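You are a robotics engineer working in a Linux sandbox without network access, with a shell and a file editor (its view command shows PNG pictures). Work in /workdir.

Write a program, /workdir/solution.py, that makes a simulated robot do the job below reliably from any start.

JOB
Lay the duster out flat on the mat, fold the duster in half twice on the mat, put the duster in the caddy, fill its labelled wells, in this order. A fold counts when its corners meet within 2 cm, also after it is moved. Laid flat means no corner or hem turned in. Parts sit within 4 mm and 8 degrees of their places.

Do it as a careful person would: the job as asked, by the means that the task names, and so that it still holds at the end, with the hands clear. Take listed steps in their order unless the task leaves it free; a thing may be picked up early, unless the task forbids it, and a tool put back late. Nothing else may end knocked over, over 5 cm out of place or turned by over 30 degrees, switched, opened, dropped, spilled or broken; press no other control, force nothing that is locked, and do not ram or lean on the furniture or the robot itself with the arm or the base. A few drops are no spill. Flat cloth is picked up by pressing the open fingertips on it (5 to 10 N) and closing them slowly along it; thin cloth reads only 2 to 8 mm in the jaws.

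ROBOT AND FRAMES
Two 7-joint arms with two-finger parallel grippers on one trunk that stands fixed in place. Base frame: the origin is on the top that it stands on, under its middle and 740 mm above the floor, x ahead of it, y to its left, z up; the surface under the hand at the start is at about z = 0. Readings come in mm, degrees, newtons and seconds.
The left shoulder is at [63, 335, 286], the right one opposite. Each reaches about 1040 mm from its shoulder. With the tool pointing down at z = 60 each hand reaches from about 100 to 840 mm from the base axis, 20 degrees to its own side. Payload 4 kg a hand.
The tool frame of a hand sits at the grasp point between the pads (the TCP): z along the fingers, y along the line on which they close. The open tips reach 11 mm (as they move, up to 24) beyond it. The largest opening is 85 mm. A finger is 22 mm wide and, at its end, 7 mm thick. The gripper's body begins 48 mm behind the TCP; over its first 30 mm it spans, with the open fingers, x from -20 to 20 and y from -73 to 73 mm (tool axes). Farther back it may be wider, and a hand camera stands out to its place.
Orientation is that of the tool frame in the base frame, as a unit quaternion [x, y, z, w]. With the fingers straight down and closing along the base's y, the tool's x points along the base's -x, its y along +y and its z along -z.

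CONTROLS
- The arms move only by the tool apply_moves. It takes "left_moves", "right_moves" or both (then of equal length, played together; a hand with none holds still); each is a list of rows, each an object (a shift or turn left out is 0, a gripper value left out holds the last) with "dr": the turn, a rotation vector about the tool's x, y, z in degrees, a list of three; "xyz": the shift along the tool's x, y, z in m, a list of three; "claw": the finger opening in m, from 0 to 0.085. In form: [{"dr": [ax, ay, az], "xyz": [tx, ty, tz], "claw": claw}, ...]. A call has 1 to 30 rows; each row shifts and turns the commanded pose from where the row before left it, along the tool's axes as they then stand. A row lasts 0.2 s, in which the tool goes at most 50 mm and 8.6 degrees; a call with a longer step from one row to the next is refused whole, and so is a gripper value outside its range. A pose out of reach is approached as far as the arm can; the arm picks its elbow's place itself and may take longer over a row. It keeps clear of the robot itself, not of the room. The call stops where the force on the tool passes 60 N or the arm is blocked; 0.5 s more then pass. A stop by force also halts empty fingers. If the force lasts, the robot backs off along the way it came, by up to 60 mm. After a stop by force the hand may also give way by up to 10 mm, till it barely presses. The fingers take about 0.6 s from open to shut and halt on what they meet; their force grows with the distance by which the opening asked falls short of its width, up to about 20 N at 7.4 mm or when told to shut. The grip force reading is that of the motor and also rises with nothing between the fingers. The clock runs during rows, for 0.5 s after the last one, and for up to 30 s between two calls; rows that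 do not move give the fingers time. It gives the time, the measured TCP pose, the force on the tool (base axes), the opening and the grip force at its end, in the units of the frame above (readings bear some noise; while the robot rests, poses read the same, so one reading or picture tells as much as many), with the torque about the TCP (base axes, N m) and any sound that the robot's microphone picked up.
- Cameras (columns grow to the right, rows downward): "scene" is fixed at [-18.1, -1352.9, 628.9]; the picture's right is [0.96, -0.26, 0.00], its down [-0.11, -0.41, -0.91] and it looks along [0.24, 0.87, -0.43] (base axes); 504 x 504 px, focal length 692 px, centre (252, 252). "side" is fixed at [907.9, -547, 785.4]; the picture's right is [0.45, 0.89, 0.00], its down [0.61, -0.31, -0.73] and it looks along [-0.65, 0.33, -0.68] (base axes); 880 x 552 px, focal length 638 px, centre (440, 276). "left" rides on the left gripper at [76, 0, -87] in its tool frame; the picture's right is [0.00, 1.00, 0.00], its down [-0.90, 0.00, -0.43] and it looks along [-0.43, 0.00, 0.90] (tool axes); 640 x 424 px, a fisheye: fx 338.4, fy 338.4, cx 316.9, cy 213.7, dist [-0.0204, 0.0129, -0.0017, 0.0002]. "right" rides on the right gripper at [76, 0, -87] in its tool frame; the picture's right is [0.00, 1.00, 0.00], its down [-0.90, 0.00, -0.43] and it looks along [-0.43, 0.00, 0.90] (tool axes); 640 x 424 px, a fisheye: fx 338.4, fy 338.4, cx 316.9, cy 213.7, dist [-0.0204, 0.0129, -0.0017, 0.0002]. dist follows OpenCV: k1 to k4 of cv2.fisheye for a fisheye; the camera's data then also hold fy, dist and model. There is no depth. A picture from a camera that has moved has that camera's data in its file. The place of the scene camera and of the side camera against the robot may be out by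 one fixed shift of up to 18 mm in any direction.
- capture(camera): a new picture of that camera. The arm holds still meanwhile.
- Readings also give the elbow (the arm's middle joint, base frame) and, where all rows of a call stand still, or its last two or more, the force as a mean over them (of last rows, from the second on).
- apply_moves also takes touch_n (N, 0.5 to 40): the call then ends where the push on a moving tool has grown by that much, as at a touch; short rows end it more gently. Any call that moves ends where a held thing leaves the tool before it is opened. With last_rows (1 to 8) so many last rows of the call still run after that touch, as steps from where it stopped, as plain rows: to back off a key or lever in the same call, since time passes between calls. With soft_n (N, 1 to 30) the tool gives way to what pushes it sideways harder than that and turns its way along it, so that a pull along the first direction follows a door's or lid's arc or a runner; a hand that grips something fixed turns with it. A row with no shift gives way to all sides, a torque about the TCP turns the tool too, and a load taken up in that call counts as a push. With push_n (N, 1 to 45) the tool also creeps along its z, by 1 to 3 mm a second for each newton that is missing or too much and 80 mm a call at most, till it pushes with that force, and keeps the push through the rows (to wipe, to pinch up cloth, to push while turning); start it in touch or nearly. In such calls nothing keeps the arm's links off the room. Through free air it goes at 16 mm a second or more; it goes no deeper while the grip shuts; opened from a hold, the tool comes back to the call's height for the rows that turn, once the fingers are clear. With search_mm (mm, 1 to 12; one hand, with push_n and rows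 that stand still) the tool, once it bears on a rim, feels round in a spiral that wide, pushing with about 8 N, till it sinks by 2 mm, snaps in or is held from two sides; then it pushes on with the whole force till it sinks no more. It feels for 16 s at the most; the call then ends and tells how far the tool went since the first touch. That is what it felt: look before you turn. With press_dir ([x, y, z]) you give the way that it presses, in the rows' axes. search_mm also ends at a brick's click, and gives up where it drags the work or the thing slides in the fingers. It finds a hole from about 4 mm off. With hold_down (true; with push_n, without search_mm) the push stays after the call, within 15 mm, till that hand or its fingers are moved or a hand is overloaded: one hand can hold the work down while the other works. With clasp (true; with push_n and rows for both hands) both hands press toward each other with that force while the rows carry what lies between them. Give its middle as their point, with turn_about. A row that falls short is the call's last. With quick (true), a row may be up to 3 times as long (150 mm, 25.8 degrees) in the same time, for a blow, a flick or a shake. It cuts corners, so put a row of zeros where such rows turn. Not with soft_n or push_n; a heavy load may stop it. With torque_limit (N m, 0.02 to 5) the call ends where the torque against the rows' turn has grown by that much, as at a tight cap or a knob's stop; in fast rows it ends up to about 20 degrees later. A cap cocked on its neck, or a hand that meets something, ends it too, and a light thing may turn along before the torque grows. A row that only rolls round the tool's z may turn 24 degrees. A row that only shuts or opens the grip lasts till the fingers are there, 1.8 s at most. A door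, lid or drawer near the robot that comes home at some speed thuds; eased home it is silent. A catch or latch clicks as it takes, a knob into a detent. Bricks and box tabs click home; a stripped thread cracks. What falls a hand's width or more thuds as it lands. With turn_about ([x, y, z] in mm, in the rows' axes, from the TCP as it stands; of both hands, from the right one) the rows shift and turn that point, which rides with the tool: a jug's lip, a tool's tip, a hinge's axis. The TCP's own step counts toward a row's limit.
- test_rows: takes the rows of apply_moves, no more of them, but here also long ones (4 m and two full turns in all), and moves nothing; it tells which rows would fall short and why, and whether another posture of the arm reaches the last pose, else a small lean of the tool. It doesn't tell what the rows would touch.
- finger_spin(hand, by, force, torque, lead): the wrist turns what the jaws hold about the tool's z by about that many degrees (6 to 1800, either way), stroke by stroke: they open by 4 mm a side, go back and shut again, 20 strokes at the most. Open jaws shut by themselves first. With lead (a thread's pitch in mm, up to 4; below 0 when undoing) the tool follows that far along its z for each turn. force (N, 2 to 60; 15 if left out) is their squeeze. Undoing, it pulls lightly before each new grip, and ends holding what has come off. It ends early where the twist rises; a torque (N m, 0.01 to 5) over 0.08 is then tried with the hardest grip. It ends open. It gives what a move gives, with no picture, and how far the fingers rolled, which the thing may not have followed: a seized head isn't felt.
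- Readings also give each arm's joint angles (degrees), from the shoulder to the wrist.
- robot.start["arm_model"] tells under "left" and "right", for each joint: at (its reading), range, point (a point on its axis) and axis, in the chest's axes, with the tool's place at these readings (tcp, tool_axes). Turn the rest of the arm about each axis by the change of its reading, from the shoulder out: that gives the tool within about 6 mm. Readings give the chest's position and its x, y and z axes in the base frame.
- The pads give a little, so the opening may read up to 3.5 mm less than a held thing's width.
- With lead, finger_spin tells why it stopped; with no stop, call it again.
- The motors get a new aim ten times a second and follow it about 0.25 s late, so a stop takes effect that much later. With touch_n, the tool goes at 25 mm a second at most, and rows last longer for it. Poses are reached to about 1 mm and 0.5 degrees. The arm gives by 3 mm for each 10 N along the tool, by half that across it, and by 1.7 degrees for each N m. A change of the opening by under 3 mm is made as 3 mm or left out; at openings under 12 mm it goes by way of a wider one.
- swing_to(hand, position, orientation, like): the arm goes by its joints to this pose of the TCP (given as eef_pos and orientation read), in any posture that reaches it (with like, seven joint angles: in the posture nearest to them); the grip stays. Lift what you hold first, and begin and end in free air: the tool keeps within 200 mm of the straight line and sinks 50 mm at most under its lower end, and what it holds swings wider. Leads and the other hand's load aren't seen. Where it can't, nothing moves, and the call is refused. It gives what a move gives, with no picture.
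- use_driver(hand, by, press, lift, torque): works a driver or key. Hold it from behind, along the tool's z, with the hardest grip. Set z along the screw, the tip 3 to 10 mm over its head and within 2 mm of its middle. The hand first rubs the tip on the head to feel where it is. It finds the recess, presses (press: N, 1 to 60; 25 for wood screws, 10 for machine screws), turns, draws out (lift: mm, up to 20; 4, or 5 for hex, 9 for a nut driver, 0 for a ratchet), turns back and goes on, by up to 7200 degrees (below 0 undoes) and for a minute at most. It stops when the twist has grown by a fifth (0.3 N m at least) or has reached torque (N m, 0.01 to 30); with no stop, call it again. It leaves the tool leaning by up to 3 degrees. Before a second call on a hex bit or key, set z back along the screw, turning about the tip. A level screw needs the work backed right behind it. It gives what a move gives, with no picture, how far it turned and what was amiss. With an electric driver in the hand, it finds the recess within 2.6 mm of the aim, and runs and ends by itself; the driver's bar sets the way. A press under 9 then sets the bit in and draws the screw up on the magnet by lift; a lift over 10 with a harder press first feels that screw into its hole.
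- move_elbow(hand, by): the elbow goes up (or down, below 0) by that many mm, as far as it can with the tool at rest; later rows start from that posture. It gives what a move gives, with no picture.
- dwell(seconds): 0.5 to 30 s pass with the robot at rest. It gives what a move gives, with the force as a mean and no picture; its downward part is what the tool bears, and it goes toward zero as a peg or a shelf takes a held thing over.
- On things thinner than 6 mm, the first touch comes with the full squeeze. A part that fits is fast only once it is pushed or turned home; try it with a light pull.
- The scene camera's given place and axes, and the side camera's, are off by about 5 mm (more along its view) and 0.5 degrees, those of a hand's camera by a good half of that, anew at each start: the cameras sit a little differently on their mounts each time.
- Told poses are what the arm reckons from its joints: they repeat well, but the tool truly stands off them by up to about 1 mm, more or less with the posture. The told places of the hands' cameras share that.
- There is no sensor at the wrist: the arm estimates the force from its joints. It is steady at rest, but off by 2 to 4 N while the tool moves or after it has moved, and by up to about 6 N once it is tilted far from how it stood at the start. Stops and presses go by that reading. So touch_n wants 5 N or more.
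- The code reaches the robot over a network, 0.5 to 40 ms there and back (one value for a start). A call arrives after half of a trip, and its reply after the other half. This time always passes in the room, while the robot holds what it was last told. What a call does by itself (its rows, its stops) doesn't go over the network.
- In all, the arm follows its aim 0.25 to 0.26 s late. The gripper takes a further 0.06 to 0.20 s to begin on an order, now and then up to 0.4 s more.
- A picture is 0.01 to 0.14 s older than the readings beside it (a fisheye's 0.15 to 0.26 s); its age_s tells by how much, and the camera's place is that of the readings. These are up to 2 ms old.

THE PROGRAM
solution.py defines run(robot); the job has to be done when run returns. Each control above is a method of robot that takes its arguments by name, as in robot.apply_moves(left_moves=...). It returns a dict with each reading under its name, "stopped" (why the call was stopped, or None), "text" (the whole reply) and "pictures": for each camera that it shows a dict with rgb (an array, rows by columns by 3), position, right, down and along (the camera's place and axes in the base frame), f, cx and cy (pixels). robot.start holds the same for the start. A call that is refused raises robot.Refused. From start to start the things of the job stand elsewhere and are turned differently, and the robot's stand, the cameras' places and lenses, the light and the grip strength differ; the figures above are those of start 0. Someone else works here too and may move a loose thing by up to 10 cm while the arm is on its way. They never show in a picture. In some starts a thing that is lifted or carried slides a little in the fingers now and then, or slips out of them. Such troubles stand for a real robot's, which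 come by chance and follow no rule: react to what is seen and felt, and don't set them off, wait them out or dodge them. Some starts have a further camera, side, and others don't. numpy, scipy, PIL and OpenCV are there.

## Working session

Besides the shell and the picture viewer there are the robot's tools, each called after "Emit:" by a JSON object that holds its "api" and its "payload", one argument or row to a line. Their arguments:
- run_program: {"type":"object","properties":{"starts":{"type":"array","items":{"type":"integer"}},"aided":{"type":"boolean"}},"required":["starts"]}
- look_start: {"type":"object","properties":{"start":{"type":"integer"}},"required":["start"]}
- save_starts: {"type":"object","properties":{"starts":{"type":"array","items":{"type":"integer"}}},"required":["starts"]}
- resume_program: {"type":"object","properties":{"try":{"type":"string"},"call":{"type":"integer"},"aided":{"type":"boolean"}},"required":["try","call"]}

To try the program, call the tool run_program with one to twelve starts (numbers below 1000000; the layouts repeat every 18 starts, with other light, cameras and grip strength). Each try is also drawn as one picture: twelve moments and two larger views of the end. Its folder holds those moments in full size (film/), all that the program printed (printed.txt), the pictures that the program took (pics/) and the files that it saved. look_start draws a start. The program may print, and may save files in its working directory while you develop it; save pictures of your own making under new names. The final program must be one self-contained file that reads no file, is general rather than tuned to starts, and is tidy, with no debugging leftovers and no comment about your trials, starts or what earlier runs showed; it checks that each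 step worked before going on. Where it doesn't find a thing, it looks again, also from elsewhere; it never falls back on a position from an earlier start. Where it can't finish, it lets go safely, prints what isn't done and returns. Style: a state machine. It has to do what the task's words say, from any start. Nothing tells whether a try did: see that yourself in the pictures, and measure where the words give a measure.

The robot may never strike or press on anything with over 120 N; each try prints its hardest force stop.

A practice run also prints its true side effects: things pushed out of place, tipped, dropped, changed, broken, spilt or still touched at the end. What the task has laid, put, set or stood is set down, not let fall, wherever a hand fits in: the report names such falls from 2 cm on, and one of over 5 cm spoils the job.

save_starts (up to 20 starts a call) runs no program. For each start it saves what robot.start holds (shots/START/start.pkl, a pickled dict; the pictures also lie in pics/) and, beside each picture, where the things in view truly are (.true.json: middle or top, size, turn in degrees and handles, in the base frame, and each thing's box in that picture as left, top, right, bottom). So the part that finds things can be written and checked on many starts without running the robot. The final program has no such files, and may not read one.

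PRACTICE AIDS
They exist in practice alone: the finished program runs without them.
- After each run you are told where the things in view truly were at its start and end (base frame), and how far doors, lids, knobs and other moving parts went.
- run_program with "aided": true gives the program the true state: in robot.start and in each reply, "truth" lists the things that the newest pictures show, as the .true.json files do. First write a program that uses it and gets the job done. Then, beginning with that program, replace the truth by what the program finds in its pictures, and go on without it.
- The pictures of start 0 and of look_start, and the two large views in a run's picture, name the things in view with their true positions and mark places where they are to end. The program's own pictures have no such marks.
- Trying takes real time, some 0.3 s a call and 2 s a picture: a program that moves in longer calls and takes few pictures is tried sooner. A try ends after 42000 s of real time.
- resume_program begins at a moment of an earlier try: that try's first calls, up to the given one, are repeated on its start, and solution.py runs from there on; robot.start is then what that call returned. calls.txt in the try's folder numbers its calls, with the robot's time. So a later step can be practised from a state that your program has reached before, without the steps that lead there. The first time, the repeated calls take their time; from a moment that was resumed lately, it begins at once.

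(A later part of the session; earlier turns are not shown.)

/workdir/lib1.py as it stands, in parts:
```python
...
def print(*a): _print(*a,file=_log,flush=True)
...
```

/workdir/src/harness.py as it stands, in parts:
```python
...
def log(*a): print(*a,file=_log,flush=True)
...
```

Emit:
{"api": "run_program", "payload": {
  "starts": [0,1,2,5,6,7,9,10,11,15,16,17],
  "aided": true
}}

```text
start 0: the program ran to its end; ended at 442 s after 208 calls; force stops 0; side effects: none; picture: runs/141_start0/film.png
truly, at the start (base frame, mm): duster middle [408.0, -481.0, 17.0], its own corners [[263.0, -501.0, 12.0], [415.0, -634.0, 5.0], [525.0, -516.0, 5.0], [384.0, -338.0, 5.0]], 34% lying open; mat top [110.0, -103.0, 2.0], turned 45.0 degrees; caddy top [406.0, -480.0, 4.0], turned 48.0 degrees; caddy middle [432.0, -451.0, 13.0], turned -42.0 degrees; tool oil dropper middle [211.0, -404.0, 54.0], turned 60.0 degrees; polish tin middle [324.0, -250.0, 24.0], turned -98.0 degrees; grease stick middle [433.0, -179.0, 40.0], turned -55.0 degrees; round brush middle [311.0, -349.0, 53.0], turned -49.0 degrees; deep twenty-four socket middle [585.0, -682.0, 33.0], turned -57.0 degrees; spark plug socket middle [641.0, -623.0, 32.0], turned -66.0 degrees; short thirty-two socket middle [524.0, -744.0, 19.0], turned 151.0 degrees; tall socket extension middle [639.0, -740.0, 63.0], turned -75.0 degrees; deep eighteen socket middle [576.0, -797.0, 33.0], turned 165.0 degrees; drive adaptor middle [705.0, -565.0, 20.0], turned -58.0 degrees; deep twenty-seven socket middle [699.0, -679.0, 33.0], turned -60.0 degrees; short twenty-four socket middle [756.0, -619.0, 19.0], turned 175.0 degrees
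truly, at the end (base frame, mm): duster middle [355.0, -33.0, 4.0], its own corners [[154.0, 9.0, 4.0], [451.0, -192.0, 4.0], [465.0, -195.0, 1.0], [163.0, -2.0, 3.0]], 50% lying open; mat top [110.0, -103.0, 2.0], turned 45.0 degrees; caddy top [405.0, -480.0, 4.0], turned 48.0 degrees; caddy middle [432.0, -452.0, 13.0], turned -42.0 degrees; tool oil dropper middle [582.0, -124.0, 54.0], turned -90.0 degrees; polish tin middle [684.0, -259.0, 23.0], turned -69.0 degrees; grease stick middle [718.0, -327.0, 40.0], turned -55.0 degrees; round brush middle [633.0, -176.0, 53.0], turned -49.0 degrees
fold_twice: the strip's hanging corner was not caught
lay_anew: the left hand has no cloth
lay_anew: a move was stopped: stopped in row 3 (left hand): the held thing left the tool; the commanded pose is now the measured one
lay_anew: the left hand has no cloth
lay_anew: the left hand has no cloth
lay_anew: a move was stopped: stopped in row 3 (left hand): the held thing left the tool; the commanded pose is now the measured one
Not done: lay the duster flat, fold it once, fold it again, put it in the caddy, put the oil in its well, put the polish in its well, put the grease in its well, put the brush in its well.

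start 1: the program ran to its end; ended at 274 s after 154 calls; force stops 0; side effects: none; picture: runs/141_start1/film.png
truly, at the start (base frame, mm): duster middle [382.0, -490.0, 17.0], its own corners [[236.0, -496.0, 12.0], [374.0, -643.0, 5.0], [495.0, -536.0, 5.0], [372.0, -345.0, 5.0]], 35% lying open; mat top [110.0, -103.0, 2.0], turned 45.0 degrees; caddy top [380.0, -489.0, 4.0], turned 42.0 degrees; caddy middle [409.0, -463.0, 13.0], turned -48.0 degrees; tool oil dropper middle [330.0, -268.0, 54.0], turned 175.0 degrees; polish tin middle [479.0, -222.0, 23.0], turned -167.0 degrees; grease stick middle [225.0, -404.0, 40.0], turned 19.0 degrees; round brush middle [272.0, -333.0, 53.0], turned -34.0 degrees; spark plug socket middle [641.0, -623.0, 32.0], turned -66.0 degrees; deep twenty-four socket middle [585.0, -682.0, 33.0], turned -57.0 degrees; drive adaptor middle [705.0, -565.0, 20.0], turned -58.0 degrees; short thirty-two socket middle [524.0, -744.0, 19.0], turned 151.0 degrees; tall socket extension middle [639.0, -740.0, 63.0], turned -75.0 degrees; deep twenty-seven socket middle [699.0, -679.0, 33.0], turned -60.0 degrees; short twenty-four socket middle [756.0, -619.0, 19.0], turned 175.0 degrees; deep eighteen socket middle [576.0, -797.0, 33.0], turned 165.0 degrees
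truly, at the end (base frame, mm): duster middle [274.0, -60.0, 7.0], its own corners [[148.0, -51.0, 4.0], [153.0, -59.0, 8.0], [158.0, -58.0, 10.0], [164.0, -43.0, 3.0]], 27% lying open; mat top [110.0, -103.0, 2.0], turned 45.0 degrees; caddy top [380.0, -489.0, 4.0], turned 42.0 degrees; caddy middle [409.0, -463.0, 13.0], turned -48.0 degrees; tool oil dropper middle [697.0, -249.0, 54.0], turned 160.0 degrees; polish tin middle [714.0, -334.0, 23.0], turned -160.0 degrees; grease stick middle [595.0, -147.0, 40.0], turned -129.0 degrees; round brush middle [646.0, -199.0, 53.0], turned -49.0 degrees
park: a move was stopped: stopped in row 11 (right hand): the held thing left the tool; the commanded pose is now the measured one
fold_twice: a move fell short of its pose
recover: a move fell short of its pose
recover: a move fell short of its pose
recover: a move fell short of its pose
recover: a move fell short of its pose
recover: a move fell short of its pose
Not done: fold it again, put it in the caddy, put the oil in its well, put the polish in its well, put the grease in its well, put the brush in its well.

start 2: the program ran to its end; ended at 403 s after 223 calls; force stops 0; side effects: none; picture: runs/141_start2/film.png
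truly, at the start (base frame, mm): duster middle [370.0, -532.0, 17.0], its own corners [[224.0, -544.0, 12.0], [368.0, -685.0, 5.0], [484.0, -574.0, 5.0], [354.0, -388.0, 5.0]], 35% lying open; mat top [110.0, -103.0, 2.0], turned 45.0 degrees; caddy top [368.0, -531.0, 4.0], turned 44.0 degrees; caddy middle [395.0, -504.0, 13.0], turned -46.0 degrees; tool oil dropper middle [241.0, -413.0, 54.0], turned 10.0 degrees; polish tin middle [388.0, -253.0, 23.0], turned 132.0 degrees; grease stick middle [215.0, -357.0, 40.0], turned 127.0 degrees; round brush middle [288.0, -325.0, 53.0], turned -67.0 degrees; deep twenty-four socket middle [584.0, -682.0, 33.0], turned -57.0 degrees; spark plug socket middle [641.0, -624.0, 32.0], turned -66.0 degrees; short thirty-two socket middle [524.0, -744.0, 19.0], turned 151.0 degrees; tall socket extension middle [638.0, -740.0, 63.0], turned -75.0 degrees; drive adaptor middle [705.0, -565.0, 20.0], turned -58.0 degrees; deep twenty-seven socket middle [698.0, -679.0, 33.0], turned -60.0 degrees; deep eighteen socket middle [576.0, -797.0, 33.0], turned 165.0 degrees; short twenty-four socket middle [756.0, -619.0, 19.0], turned 175.0 degrees
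truly, at the end (base frame, mm): duster middle [379.0, -527.0, 8.0], its own corners [[387.0, -398.0, 6.0], [386.0, -407.0, 9.0], [379.0, -415.0, 12.0], [386.0, -404.0, 5.0]], 27% lying open; mat top [110.0, -103.0, 2.0], turned 45.0 degrees; caddy top [366.0, -530.0, 4.0], turned 44.0 degrees; caddy middle [394.0, -503.0, 13.0], turned -46.0 degrees; tool oil dropper middle [421.0, -357.0, 58.0], turned -3.0 degrees; polish tin middle [464.0, -402.0, 27.0], turned 117.0 degrees; grease stick middle [507.0, -447.0, 44.0], turned -118.0 degrees; round brush middle [542.0, -483.0, 57.0], turned -106.0 degrees; deep twenty-four socket middle [584.0, -682.0, 33.0], turned -57.0 degrees; short thirty-two socket middle [524.0, -744.0, 19.0], turned 151.0 degrees; spark plug socket middle [641.0, -624.0, 32.0], turned -66.0 degrees; tall socket extension middle [638.0, -740.0, 63.0], turned -75.0 degrees; deep eighteen socket middle [576.0, -797.0, 33.0], turned 165.0 degrees; drive adaptor middle [705.0, -565.0, 20.0], turned -58.0 degrees; deep twenty-seven socket middle [698.0, -679.0, 33.0], turned -60.0 degrees; short twenty-four socket middle [756.0, -619.0, 19.0], turned 175.0 degrees
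spread: a move was stopped: stopped in row 4 (left hand): the held thing left the tool; the commanded pose is now the measured one
The job is done.

start 5: the program ran to its end; ended at 259 s after 142 calls; force stops 0; side effects: none; picture: runs/141_start5/film.png
truly, at the start (base frame, mm): duster middle [466.0, -448.0, 17.0], its own corners [[320.0, -467.0, 12.0], [471.0, -601.0, 5.0], [582.0, -484.0, 5.0], [443.0, -305.0, 5.0]], 35% lying open; mat top [110.0, -103.0, 2.0], turned 45.0 degrees; caddy top [463.0, -447.0, 4.0], turned 47.0 degrees; caddy middle [490.0, -419.0, 13.0], turned -43.0 degrees; tool oil dropper middle [228.0, -455.0, 54.0], turned -172.0 degrees; polish tin middle [323.0, -252.0, 24.0], turned -44.0 degrees; grease stick middle [263.0, -380.0, 40.0], turned 171.0 degrees; round brush middle [295.0, -304.0, 53.0], turned -50.0 degrees; deep twenty-four socket middle [584.0, -682.0, 33.0], turned -57.0 degrees; spark plug socket middle [641.0, -624.0, 32.0], turned -66.0 degrees; short thirty-two socket middle [524.0, -744.0, 19.0], turned 151.0 degrees; tall socket extension middle [638.0, -740.0, 63.0], turned -75.0 degrees; drive adaptor middle [705.0, -565.0, 20.0], turned -58.0 degrees; deep eighteen socket middle [576.0, -797.0, 33.0], turned 165.0 degrees; deep twenty-seven socket middle [698.0, -679.0, 33.0], turned -60.0 degrees; short twenty-four socket middle [756.0, -619.0, 19.0], turned 175.0 degrees
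truly, at the end (base frame, mm): duster middle [267.0, -61.0, 7.0], its own corners [[146.0, -49.0, 4.0], [141.0, -53.0, 5.0], [148.0, -53.0, 9.0], [156.0, -47.0, 3.0]], 28% lying open; mat top [110.0, -103.0, 2.0], turned 45.0 degrees; caddy top [463.0, -448.0, 4.0], turned 47.0 degrees; caddy middle [490.0, -419.0, 13.0], turned -43.0 degrees; tool oil dropper middle [579.0, -129.0, 54.0], turned -172.0 degrees; polish tin middle [733.0, -315.0, 23.0], turned -43.0 degrees; grease stick middle [631.0, -180.0, 40.0], turned 141.0 degrees; round brush middle [682.0, -232.0, 53.0], turned -80.0 degrees
fold_twice: a move fell short of its pose
recover: a move fell short of its pose
recover: a move fell short of its pose
recover: a move fell short of its pose
recover: a move fell short of its pose
recover: a move fell short of its pose
Not done: fold it again, put it in the caddy, put the oil in its well, put the polish in its well, put the grease in its well, put the brush in its well.

start 6: the program ran to its end; ended at 360 s after 210 calls; force stops 0; side effects: none; picture: runs/141_start6/film.png
truly, at the start (base frame, mm): duster middle [397.0, -514.0, 17.0], its own corners [[255.0, -551.0, 12.0], [421.0, -664.0, 5.0], [517.0, -535.0, 5.0], [356.0, -374.0, 5.0]], 35% lying open; mat top [110.0, -103.0, 2.0], turned 45.0 degrees; caddy top [394.0, -513.0, 4.0], turned 54.0 degrees; caddy middle [417.0, -481.0, 13.0], turned -36.0 degrees; tool oil dropper middle [256.0, -383.0, 54.0], turned 10.0 degrees; polish tin middle [415.0, -163.0, 24.0], turned 163.0 degrees; grease stick middle [164.0, -302.0, 42.0], turned 2.0 degrees; round brush middle [323.0, -303.0, 53.0], turned -28.0 degrees; deep twenty-four socket middle [584.0, -682.0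, 33.0], turned -57.0 degrees; short thirty-two socket middle [524.0, -744.0, 19.0], turned 151.0 degrees; tall socket extension middle [638.0, -740.0, 63.0], turned -75.0 degrees; spark plug socket middle [641.0, -624.0, 32.0], turned -66.0 degrees; deep eighteen socket middle [576.0, -797.0, 33.0], turned 165.0 degrees; deep twenty-seven socket middle [698.0, -679.0, 33.0], turned -60.0 degrees; drive adaptor middle [705.0, -565.0, 20.0], turned -58.0 degrees; short twenty-four socket middle [756.0, -619.0, 19.0], turned 175.0 degrees
truly, at the end (base frame, mm): duster middle [403.0, -507.0, 9.0], its own corners [[388.0, -381.0, 8.0], [377.0, -390.0, 9.0], [372.0, -398.0, 12.0], [386.0, -385.0, 5.0]], 26% lying open; mat top [110.0, -103.0, 2.0], turned 45.0 degrees; caddy top [395.0, -513.0, 4.0], turned 54.0 degrees; caddy middle [418.0, -481.0, 13.0], turned -36.0 degrees; tool oil dropper middle [418.0, -333.0, 58.0], turned -13.0 degrees; polish tin middle [470.0, -371.0, 27.0], turned 155.0 degrees; grease stick middle [519.0, -406.0, 44.0], turned 73.0 degrees; round brush middle [560.0, -437.0, 57.0], turned -41.0 degrees; deep twenty-four socket middle [584.0, -682.0, 33.0], turned -57.0 degrees; spark plug socket middle [641.0, -624.0, 32.0], turned -66.0 degrees; short thirty-two socket middle [524.0, -744.0, 19.0], turned 151.0 degrees; tall socket extension middle [638.0, -740.0, 63.0], turned -75.0 degrees; drive adaptor middle [705.0, -565.0, 20.0], turned -58.0 degrees; deep eighteen socket middle [576.0, -797.0, 33.0], turned 165.0 degrees; deep twenty-seven socket middle [698.0, -679.0, 33.0], turned -60.0 degrees; short twenty-four socket middle [756.0, -619.0, 19.0], turned 175.0 degrees
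The job is done.

start 7: the program ran to its end; ended at 393 s after 219 calls; force stops 0; side effects: none; picture: runs/141_start7/film.png
truly, at the start (base frame, mm): duster middle [437.0, -494.0, 17.0], its own corners [[291.0, -505.0, 12.0], [434.0, -647.0, 5.0], [551.0, -537.0, 5.0], [423.0, -349.0, 5.0]], 35% lying open; mat top [110.0, -103.0, 2.0], turned 45.0 degrees; caddy top [435.0, -493.0, 4.0], turned 44.0 degrees; caddy middle [463.0, -466.0, 13.0], turned -46.0 degrees; tool oil dropper middle [218.0, -432.0, 54.0], turned 139.0 degrees; polish tin middle [372.0, -196.0, 24.0], turned -146.0 degrees; grease stick middle [393.0, -261.0, 40.0], turned 37.0 degrees; round brush middle [272.0, -324.0, 53.0], turned -59.0 degrees; deep twenty-four socket middle [584.0, -682.0, 33.0], turned -57.0 degrees; spark plug socket middle [641.0, -624.0, 32.0], turned -66.0 degrees; short thirty-two socket middle [524.0, -744.0, 19.0], turned 151.0 degrees
truly, at the end (base frame, mm): duster middle [442.0, -489.0, 9.0], its own corners [[451.0, -362.0, 7.0], [445.0, -366.0, 10.0], [436.0, -375.0, 13.0], [448.0, -370.0, 5.0]], 26% lying open; mat top [110.0, -103.0, 2.0], turned 45.0 degrees; caddy top [432.0, -490.0, 4.0], turned 44.0 degrees; caddy middle [460.0, -463.0, 13.0], turned -46.0 degrees; tool oil dropper middle [488.0, -317.0, 58.0], turned -31.0 degrees; polish tin middle [531.0, -363.0, 27.0], turned -161.0 degrees; grease stick middle [573.0, -407.0, 44.0], turned -1.0 degrees; round brush middle [608.0, -444.0, 57.0], turned -105.0 degrees; deep twenty-four socket middle [584.0, -682.0, 33.0], turned -57.0 degrees; spark plug socket middle [641.0, -624.0, 32.0], turned -66.0 degrees; short thirty-two socket middle [524.0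, -744.0, 19.0], turned 151.0 degrees; drive adaptor middle [705.0, -565.0, 20.0], turned -58.0 degrees; tall socket extension middle [638.0, -740.0, 63.0], turned -75.0 degrees; deep twenty-seven socket middle [698.0, -679.0, 33.0], turned -60.0 degrees; deep eighteen socket middle [576.0, -797.0, 33.0], turned 165.0 degrees; short twenty-four socket middle [756.0, -619.0, 19.0], turned 175.0 degrees
spread: a move was stopped: stopped in row 4 (left hand): the held thing left the tool; the commanded pose is now the measured one
The job is done.

start 9: the program ran to its end; ended at 353 s after 170 calls; force stops 0; side effects: none; picture: runs/141_start9/film.png
truly, at the start (base frame, mm): duster middle [409.0, -511.0, 17.0], its own corners [[263.0, -524.0, 12.0], [407.0, -664.0, 5.0], [523.0, -552.0, 5.0], [393.0, -367.0, 5.0]], 35% lying open; mat top [110.0, -103.0, 2.0], turned 45.0 degrees; caddy top [407.0, -510.0, 4.0], turned 45.0 degrees; caddy middle [434.0, -483.0, 13.0], turned -45.0 degrees; tool oil dropper middle [206.0, -420.0, 54.0], turned -105.0 degrees; polish tin middle [362.0, -257.0, 23.0], turned 96.0 degrees; grease stick middle [258.0, -356.0, 40.0], turned -135.0 degrees; round brush middle [316.0, -374.0, 53.0], turned -57.0 degrees; short thirty-two socket middle [524.0, -744.0, 19.0], turned 151.0 degrees; deep twenty-four socket middle [584.0, -682.0, 33.0], turned -57.0 degrees; spark plug socket middle [641.0, -624.0, 32.0], turned -66.0 degrees; tall socket extension middle [638.0, -740.0, 63.0], turned -75.0 degrees; deep eighteen socket middle [576.0, -797.0, 33.0], turned 165.0 degrees; deep twenty-seven socket middle [698.0, -679.0, 33.0], turned -60.0 degrees; drive adaptor middle [705.0, -565.0, 20.0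], turned -58.0 degrees; short twenty-four socket middle [756.0, -619.0, 19.0], turned 175.0 degrees
truly, at the end (base frame, mm): duster middle [337.0, -137.0, 4.0], its own corners [[151.0, -51.0, 4.0], [381.0, -325.0, 3.0], [388.0, -327.0, 1.0], [162.0, -52.0, 3.0]], 52% lying open; mat top [110.0, -103.0, 2.0], turned 45.0 degrees; caddy top [406.0, -510.0, 4.0], turned 44.0 degrees; caddy middle [434.0, -483.0, 13.0], turned -46.0 degrees; tool oil dropper middle [596.0, -143.0, 54.0], turned -149.0 degrees; polish tin middle [716.0, -330.0, 23.0], turned 96.0 degrees; grease stick middle [647.0, -194.0, 40.0], turned 135.0 degrees; round brush middle [699.0, -245.0, 53.0], turned -57.0 degrees; spark plug socket middle [641.0, -624.0, 32.0], turned -66.0 degrees; drive adaptor middle [705.0, -565.0, 20.0], turned -58.0 degrees; deep twenty-four socket middle [584.0, -682.0, 33.0], turned -57.0 degrees; short twenty-four socket middle [756.0, -619.0, 19.0], turned 175.0 degrees; deep twenty-seven socket middle [698.0, -679.0, 33.0], turned -60.0 degrees; short thirty-two socket middle [524.0, -744.0, 19.0], turned 151.0 degrees; tall socket extension middle [638.0, -740.0, 63.0], turned -75.0 degrees
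fold_twice: a move was stopped: stopped in row 4 (left hand): the held thing left the tool; the commanded pose is now the measured one
fold_twice: a move fell short of its pose
fold_twice: a move fell short of its pose
fold_twice: a move fell short of its pose
fold_twice: a move fell short of its pose
Not done: fold it again, put it in the caddy, put the oil in its well, put the polish in its well, put the grease in its well, put the brush in its well.

start 10: the program ran to its end; ended at 230 s after 128 calls; force stops 0; side effects: none; picture: runs/141_start10/film.png
truly, at the start (base frame, mm): duster middle [475.0, -422.0, 17.0], its own corners [[329.0, -411.0, 12.0], [450.0, -572.0, 5.0], [582.0, -480.0, 5.0], [482.0, -276.0, 5.0]], 34% lying open; mat top [110.0, -103.0, 2.0], turned 45.0 degrees; caddy top [473.0, -420.0, 4.0], turned 36.0 degrees; caddy middle [505.0, -397.0, 13.0], turned -54.0 degrees; tool oil dropper middle [239.0, -440.0, 54.0], turned -92.0 degrees; polish tin middle [356.0, -237.0, 23.0], turned -18.0 degrees; grease stick middle [458.0, -188.0, 40.0], turned -69.0 degrees; round brush middle [283.0, -364.0, 53.0], turned -75.0 degrees; spark plug socket middle [641.0, -623.0, 32.0], turned -66.0 degrees; deep twenty-four socket middle [585.0, -682.0, 33.0], turned -57.0 degrees; drive adaptor middle [705.0, -565.0, 20.0], turned -58.0 degrees; short thirty-two socket middle [524.0, -744.0, 19.0], turned 151.0 degrees; tall socket extension middle [639.0, -740.0, 63.0], turned -75.0 degrees; deep twenty-seven socket middle [699.0, -679.0, 33.0], turned -60.0 degrees; deep eighteen socket middle [576.0, -797.0, 33.0], turned 165.0 degrees; short twenty-four socket middle [756.0, -619.0, 19.0], turned 175.0 degrees
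truly, at the end (base frame, mm): duster middle [281.0, -43.0, 7.0], its own corners [[155.0, -36.0, 5.0], [160.0, -37.0, 6.0], [166.0, -43.0, 9.0], [165.0, -35.0, 3.0]], 27% lying open; mat top [110.0, -103.0, 2.0], turned 45.0 degrees; caddy top [473.0, -420.0, 4.0], turned 36.0 degrees; caddy middle [505.0, -397.0, 13.0], turned -54.0 degrees; tool oil dropper middle [580.0, -128.0, 54.0], turned -93.0 degrees; polish tin middle [680.0, -264.0, 23.0], turned -33.0 degrees; grease stick middle [730.0, -315.0, 40.0], turned -71.0 degrees; round brush middle [634.0, -180.0, 53.0], turned -105.0 degrees
fold_twice: a move fell short of its pose
recover: a move fell short of its pose
recover: a move was stopped: stopped in row 1 (left hand): the arm was blocked (hand on the other arm); the commanded pose is now the measured one
recover: a move fell short of its pose
recover: a move fell short of its pose
recover: a move was stopped: stopped in row 1 (left hand): the arm was blocked (hand on the other arm); the commanded pose is now the measured one
Not done: fold it again, put it in the caddy, put the oil in its well, put the polish in its well, put the grease in its well, put the brush in its well.

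start 11: the program ran to its end; ended at 240 s after 132 calls; force stops 0; side effects: none; picture: runs/141_start11/film.png
truly, at the start (base frame, mm): duster middle [464.0, -454.0, 17.0], its own corners [[320.0, -486.0, 12.0], [483.0, -606.0, 5.0], [583.0, -480.0, 5.0], [428.0, -313.0, 5.0]], 35% lying open; mat top [110.0, -103.0, 2.0], turned 45.0 degrees; caddy top [461.0, -454.0, 4.0], turned 52.0 degrees; caddy middle [485.0, -423.0, 13.0], turned -38.0 degrees; tool oil dropper middle [174.0, -433.0, 54.0], turned -163.0 degrees; polish tin middle [370.0, -238.0, 23.0], turned 126.0 degrees; grease stick middle [277.0, -375.0, 40.0], turned 76.0 degrees; round brush middle [311.0, -289.0, 53.0], turned -53.0 degrees; deep twenty-four socket middle [584.0, -682.0, 33.0], turned -57.0 degrees; short thirty-two socket middle [524.0, -744.0, 19.0], turned 151.0 degrees; spark plug socket middle [641.0, -624.0, 32.0], turned -66.0 degrees; tall socket extension middle [638.0, -740.0, 63.0], turned -75.0 degrees; deep eighteen socket middle [576.0, -797.0, 33.0], turned 165.0 degrees; deep twenty-seven socket middle [698.0, -679.0, 33.0], turned -60.0 degrees; drive adaptor middle [705.0, -565.0, 20.0], turned -58.0 degrees; short twenty-four socket middle [756.0, -619.0, 19.0], turned 175.0 degrees
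truly, at the end (base frame, mm): duster middle [273.0, -47.0, 7.0], its own corners [[147.0, -49.0, 4.0], [154.0, -49.0, 6.0], [161.0, -50.0, 9.0], [156.0, -49.0, 3.0]], 26% lying open; mat top [110.0, -103.0, 2.0], turned 45.0 degrees; caddy top [461.0, -454.0, 4.0], turned 52.0 degrees; caddy middle [485.0, -423.0, 13.0], turned -38.0 degrees; tool oil dropper middle [576.0, -128.0, 54.0], turned -148.0 degrees; polish tin middle [729.0, -314.0, 23.0], turned 127.0 degrees; grease stick middle [627.0, -179.0, 40.0], turned 17.0 degrees; round brush middle [679.0, -229.0, 53.0], turned -55.0 degrees
fold_twice: a move fell short of its pose
recover: a move fell short of its pose
recover: a move fell short of its pose
recover: a move fell short of its pose
recover: a move fell short of its pose
recover: a move fell short of its pose
Not done: fold it again, put it in the caddy, put the oil in its well, put the polish in its well, put the grease in its well, put the brush in its well.

start 15: the program ran to its end; ended at 275 s after 141 calls; force stops 0; side effects: none; picture: runs/141_start15/film.png
truly, at the start (base frame, mm): duster middle [387.0, -528.0, 17.0], its own corners [[241.0, -531.0, 12.0], [377.0, -680.0, 5.0], [499.0, -575.0, 5.0], [379.0, -382.0, 5.0]], 34% lying open; mat top [110.0, -103.0, 2.0], turned 45.0 degrees; caddy top [385.0, -526.0, 4.0], turned 41.0 degrees; caddy middle [414.0, -501.0, 13.0], turned -49.0 degrees; tool oil dropper middle [220.0, -458.0, 54.0], turned -64.0 degrees; polish tin middle [426.0, -239.0, 23.0], turned 106.0 degrees; grease stick middle [262.0, -380.0, 40.0], turned -72.0 degrees; round brush middle [301.0, -332.0, 53.0], turned -40.0 degrees; deep twenty-four socket middle [584.0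, -682.0, 33.0], turned -57.0 degrees; short thirty-two socket middle [524.0, -744.0, 19.0], turned 151.0 degrees; spark plug socket middle [641.0, -624.0, 32.0], turned -66.0 degrees; tall socket extension middle [638.0, -740.0, 63.0], turned -75.0 degrees; deep eighteen socket middle [576.0, -797.0, 33.0], turned 165.0 degrees; drive adaptor middle [705.0, -565.0, 20.0], turned -58.0 degrees; deep twenty-seven socket middle [698.0, -679.0, 33.0], turned -60.0 degrees
truly, at the end (base frame, mm): duster middle [275.0, -50.0, 7.0], its own corners [[150.0, -51.0, 5.0], [153.0, -45.0, 5.0], [158.0, -54.0, 9.0], [162.0, -49.0, 3.0]], 27% lying open; mat top [110.0, -103.0, 2.0], turned 45.0 degrees; caddy top [385.0, -526.0, 4.0], turned 41.0 degrees; caddy middle [414.0, -500.0, 13.0], turned -49.0 degrees; tool oil dropper middle [597.0, -146.0, 54.0], turned -64.0 degrees; polish tin middle [716.0, -331.0, 23.0], turned 106.0 degrees; grease stick middle [647.0, -196.0, 40.0], turned -87.0 degrees; round brush middle [701.0, -249.0, 53.0], turned -84.0 degrees
fold_twice: a move fell short of its pose
recover: a move fell short of its pose
recover: a move fell short of its pose
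recover: a move fell short of its pose
recover: a move fell short of its pose
recover: a move fell short of its pose
Not done: fold it again, put it in the caddy, put the oil in its well, put the polish in its well, put the grease in its well, put the brush in its well.

start 16: the program ran to its end; ended at 245 s after 136 calls; force stops 0; side effects: none; picture: runs/141_start16/film.png
truly, at the start (base frame, mm): duster middle [471.0, -451.0, 17.0], its own corners [[329.0, -489.0, 12.0], [496.0, -602.0, 5.0], [591.0, -472.0, 5.0], [430.0, -312.0, 5.0]], 35% lying open; mat top [110.0, -103.0, 2.0], turned 45.0 degrees; caddy top [469.0, -450.0, 4.0], turned 55.0 degrees; caddy middle [491.0, -419.0, 13.0], turned -35.0 degrees; tool oil dropper middle [200.0, -504.0, 54.0], turned -159.0 degrees; polish tin middle [381.0, -212.0, 23.0], turned 88.0 degrees; grease stick middle [316.0, -273.0, 40.0], turned 41.0 degrees; round brush middle [230.0, -375.0, 53.0], turned -62.0 degrees; deep twenty-four socket middle [584.0, -682.0, 33.0], turned -57.0 degrees; spark plug socket middle [641.0, -624.0, 32.0], turned -66.0 degrees; short thirty-two socket middle [524.0, -744.0, 19.0], turned 151.0 degrees; tall socket extension middle [638.0, -740.0, 63.0], turned -75.0 degrees; drive adaptor middle [705.0, -565.0, 20.0], turned -58.0 degrees
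truly, at the end (base frame, mm): duster middle [274.0, -49.0, 7.0], its own corners [[150.0, -46.0, 5.0], [153.0, -42.0, 8.0], [159.0, -47.0, 10.0], [162.0, -48.0, 3.0]], 26% lying open; mat top [110.0, -103.0, 2.0], turned 45.0 degrees; caddy top [469.0, -450.0, 4.0], turned 55.0 degrees; caddy middle [491.0, -419.0, 13.0], turned -35.0 degrees; tool oil dropper middle [579.0, -128.0, 54.0], turned -160.0 degrees; polish tin middle [731.0, -315.0, 23.0], turned 88.0 degrees; grease stick middle [679.0, -229.0, 40.0], turned 26.0 degrees; round brush middle [632.0, -181.0, 53.0], turned -75.0 degrees
fold_twice: a move fell short of its pose
recover: a move fell short of its pose
recover: a move fell short of its pose
recover: a move fell short of its pose
recover: a move fell short of its pose
recover: a move fell short of its pose
Not done: fold it again, put it in the caddy, put the oil in its well, put the polish in its well, put the grease in its well, put the brush in its well.

start 17: the program ran to its end; ended at 252 s after 136 calls; force stops 0; side effects: none; picture: runs/141_start17/film.png
truly, at the start (base frame, mm): duster middle [392.0, -500.0, 17.0], its own corners [[250.0, -464.0, 12.0], [342.0, -644.0, 5.0], [488.0, -575.0, 5.0], [424.0, -357.0, 5.0]], 35% lying open; mat top [110.0, -103.0, 2.0], turned 45.0 degrees; caddy top [391.0, -498.0, 4.0], turned 26.0 degrees; caddy middle [426.0, -481.0, 13.0], turned -64.0 degrees; tool oil dropper middle [174.0, -446.0, 54.0], turned -126.0 degrees; polish tin middle [429.0, -174.0, 23.0], turned 28.0 degrees; grease stick middle [225.0, -372.0, 40.0], turned 145.0 degrees; round brush middle [353.0, -272.0, 53.0], turned -18.0 degrees; spark plug socket middle [641.0, -623.0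, 32.0], turned -66.0 degrees; deep twenty-four socket middle [585.0, -682.0, 33.0], turned -57.0 degrees; short thirty-two socket middle [524.0, -744.0, 19.0], turned 151.0 degrees; drive adaptor middle [705.0, -565.0, 20.0], turned -58.0 degrees
truly, at the end (base frame, mm): duster middle [281.0, -54.0, 8.0], its own corners [[157.0, -44.0, 5.0], [159.0, -31.0, 6.0], [178.0, -47.0, 9.0], [164.0, -49.0, 3.0]], 26% lying open; mat top [110.0, -103.0, 2.0], turned 45.0 degrees; caddy top [391.0, -498.0, 4.0], turned 26.0 degrees; caddy middle [426.0, -481.0, 13.0], turned -64.0 degrees; tool oil dropper middle [596.0, -144.0, 54.0], turned -156.0 degrees; polish tin middle [715.0, -331.0, 23.0], turned 28.0 degrees; grease stick middle [647.0, -195.0, 40.0], turned -80.0 degrees; round brush middle [699.0, -245.0, 53.0], turned -33.0 degrees
fold_twice: a move fell short of its pose
recover: a move fell short of its pose
recover: a move fell short of its pose
recover: a move was stopped: stopped in row 1 (left hand): the arm was blocked (hand on the other arm); the commanded pose is now the measured one
recover: a move fell short of its pose
recover: a move was stopped: stopped in row 1 (left hand): the arm was blocked (hand on the other arm); the commanded pose is now the measured one
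Not done: fold it again, put it in the caddy, put the oil in its well, put the polish in its well, put the grease in its well, put the brush in its well.
```

```bash
cd /workdir; cat > res.py <<'E'
import sys,re,glob,collections,numpy as np
def rel(c,rot=0):
    a=np.radians(rot); R=np.array([[np.cos(a),-np.sin(a),0],[np.sin(a),np.cos(a),0],[0,0,1]]); return str(np.round((c[1:]-c[0])@R.T).astype(int).tolist()).replace(' ','')
for d in sorted(sum((glob.glob(f'runs/{a}_*') if '_' not in a else ['runs/'+a] for a in sys.argv[1:]),[]),key=lambda d:(d[:8],int(d.split('start')[1]))):
    out=[]; c=None; T=collections.Counter(); it={}; seen=set(); st=''
    for l in open(d+'/log.txt'):
        m=re.search(r'own (\[\[.*\]\]) D (\S+)',l)
        if m: c=np.array(eval(m[1])); D=m[2]
        if l.startswith('=='):
            w=l.split(); st=w[1]+'#'+(w[4] if len(w)>4 else '')
            if w[1]=='put_in' and 'p' not in seen: seen.add('p'); out.append(f'mat A{c[0,:2].tolist()} {rel(c)} {D}')
            if w[1]=='lay_anew': out.append(st)
            if w[1]=='end' and c is not None: out.append(f'end {rel(c,90)} {D}')
        if l.startswith('!!'):
            k=l[11:].strip().replace('a move was stopped: stopped in row','row')[:44]; T[k]+=1
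            if T[k]==1: out.append(f'<{st} {k}>')
        m=re.search(r'true (tool oil|polish|grease|round).*\[([^\]]*)\] tilt (\d+)',l)
        if m: it[m[1]]=float(m[2].split()[2])
    ok=sum(abs(it.get(k,0)-z)<1.5 for k,z in (('tool oil',58),('polish',27),('grease',44),('round',57)))
    print(d[5:],f'wells {ok}',' '.join(out))
E
python res.py 141
```

```text
141_start0 wells 0 <fold_twice#104 the strip's hanging corner was not caught> lay_anew#135 <lay_anew#135 the left hand has no cloth> lay_anew#152 <lay_anew#152 row 3 (left hand): the held thing left the t> lay_anew#169 lay_anew#186 lay_anew#203 end [[-68,352,0],[-76,364,-3],[1,14,-1]] 372/372
141_start1 wells 0 <park#11 row 11 (right hand): the held thing left the> <fold_twice#118 a move fell short of its pose> end [[2,9,4],[-2,12,6],[-17,6,-1]] 19/20
141_start2 wells 4 <spread#64 row 4 (left hand): the held thing left the t> mat A[-17, 54] [[10,-5,5],[16,-7,8],[4,8,0]] 19/21 end [[7,6,3],[17,7,6],[5,4,-1]] 19/20
141_start5 wells 0 <fold_twice#103 a move fell short of its pose> end [[7,0,1],[2,5,5],[-8,6,-1]] 16/16
141_start6 wells 4 mat A[-17, 65] [[11,-8,1],[19,-9,3],[22,18,-2]] 28/28 end [[14,-1,1],[23,1,4],[4,2,-3]] 23/24
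141_start7 wells 4 <spread#64 row 4 (left hand): the held thing left the t> mat A[-6, 59] [[5,-8,2],[13,-8,6],[7,7,-2]] 17/18 end [[7,-1,3],[20,-1,6],[8,4,-2]] 20/21
141_start9 wells 0 <fold_twice#102 row 4 (left hand): the held thing left the t> <fold_twice#124 a move fell short of its pose> end [[31,357,-1],[28,363,-3],[-7,9,-1]] 364/364
141_start10 wells 0 <fold_twice#97 a move fell short of its pose> <recover#114 row 1 (left hand): the arm was blocked (hand> end [[-3,5,1],[-3,13,4],[-8,7,-2]] 13/14
141_start11 wells 0 <fold_twice#100 a move fell short of its pose> end [[-5,5,2],[-10,11,5],[-7,6,-1]] 14/15
141_start15 wells 0 <fold_twice#109 a move fell short of its pose> end [[-6,-3,0],[-4,7,4],[-10,7,-2]] 12/12
141_start16 wells 0 <fold_twice#104 a move fell short of its pose> end [[-5,-1,3],[-5,7,5],[-7,10,-2]] 12/12
141_start17 wells 0 <fold_twice#97 a move fell short of its pose> <recover#125 row 1 (left hand): the arm was blocked (hand> end [[-11,-8,1],[-13,16,4],[-1,8,-2]] 25/25
```

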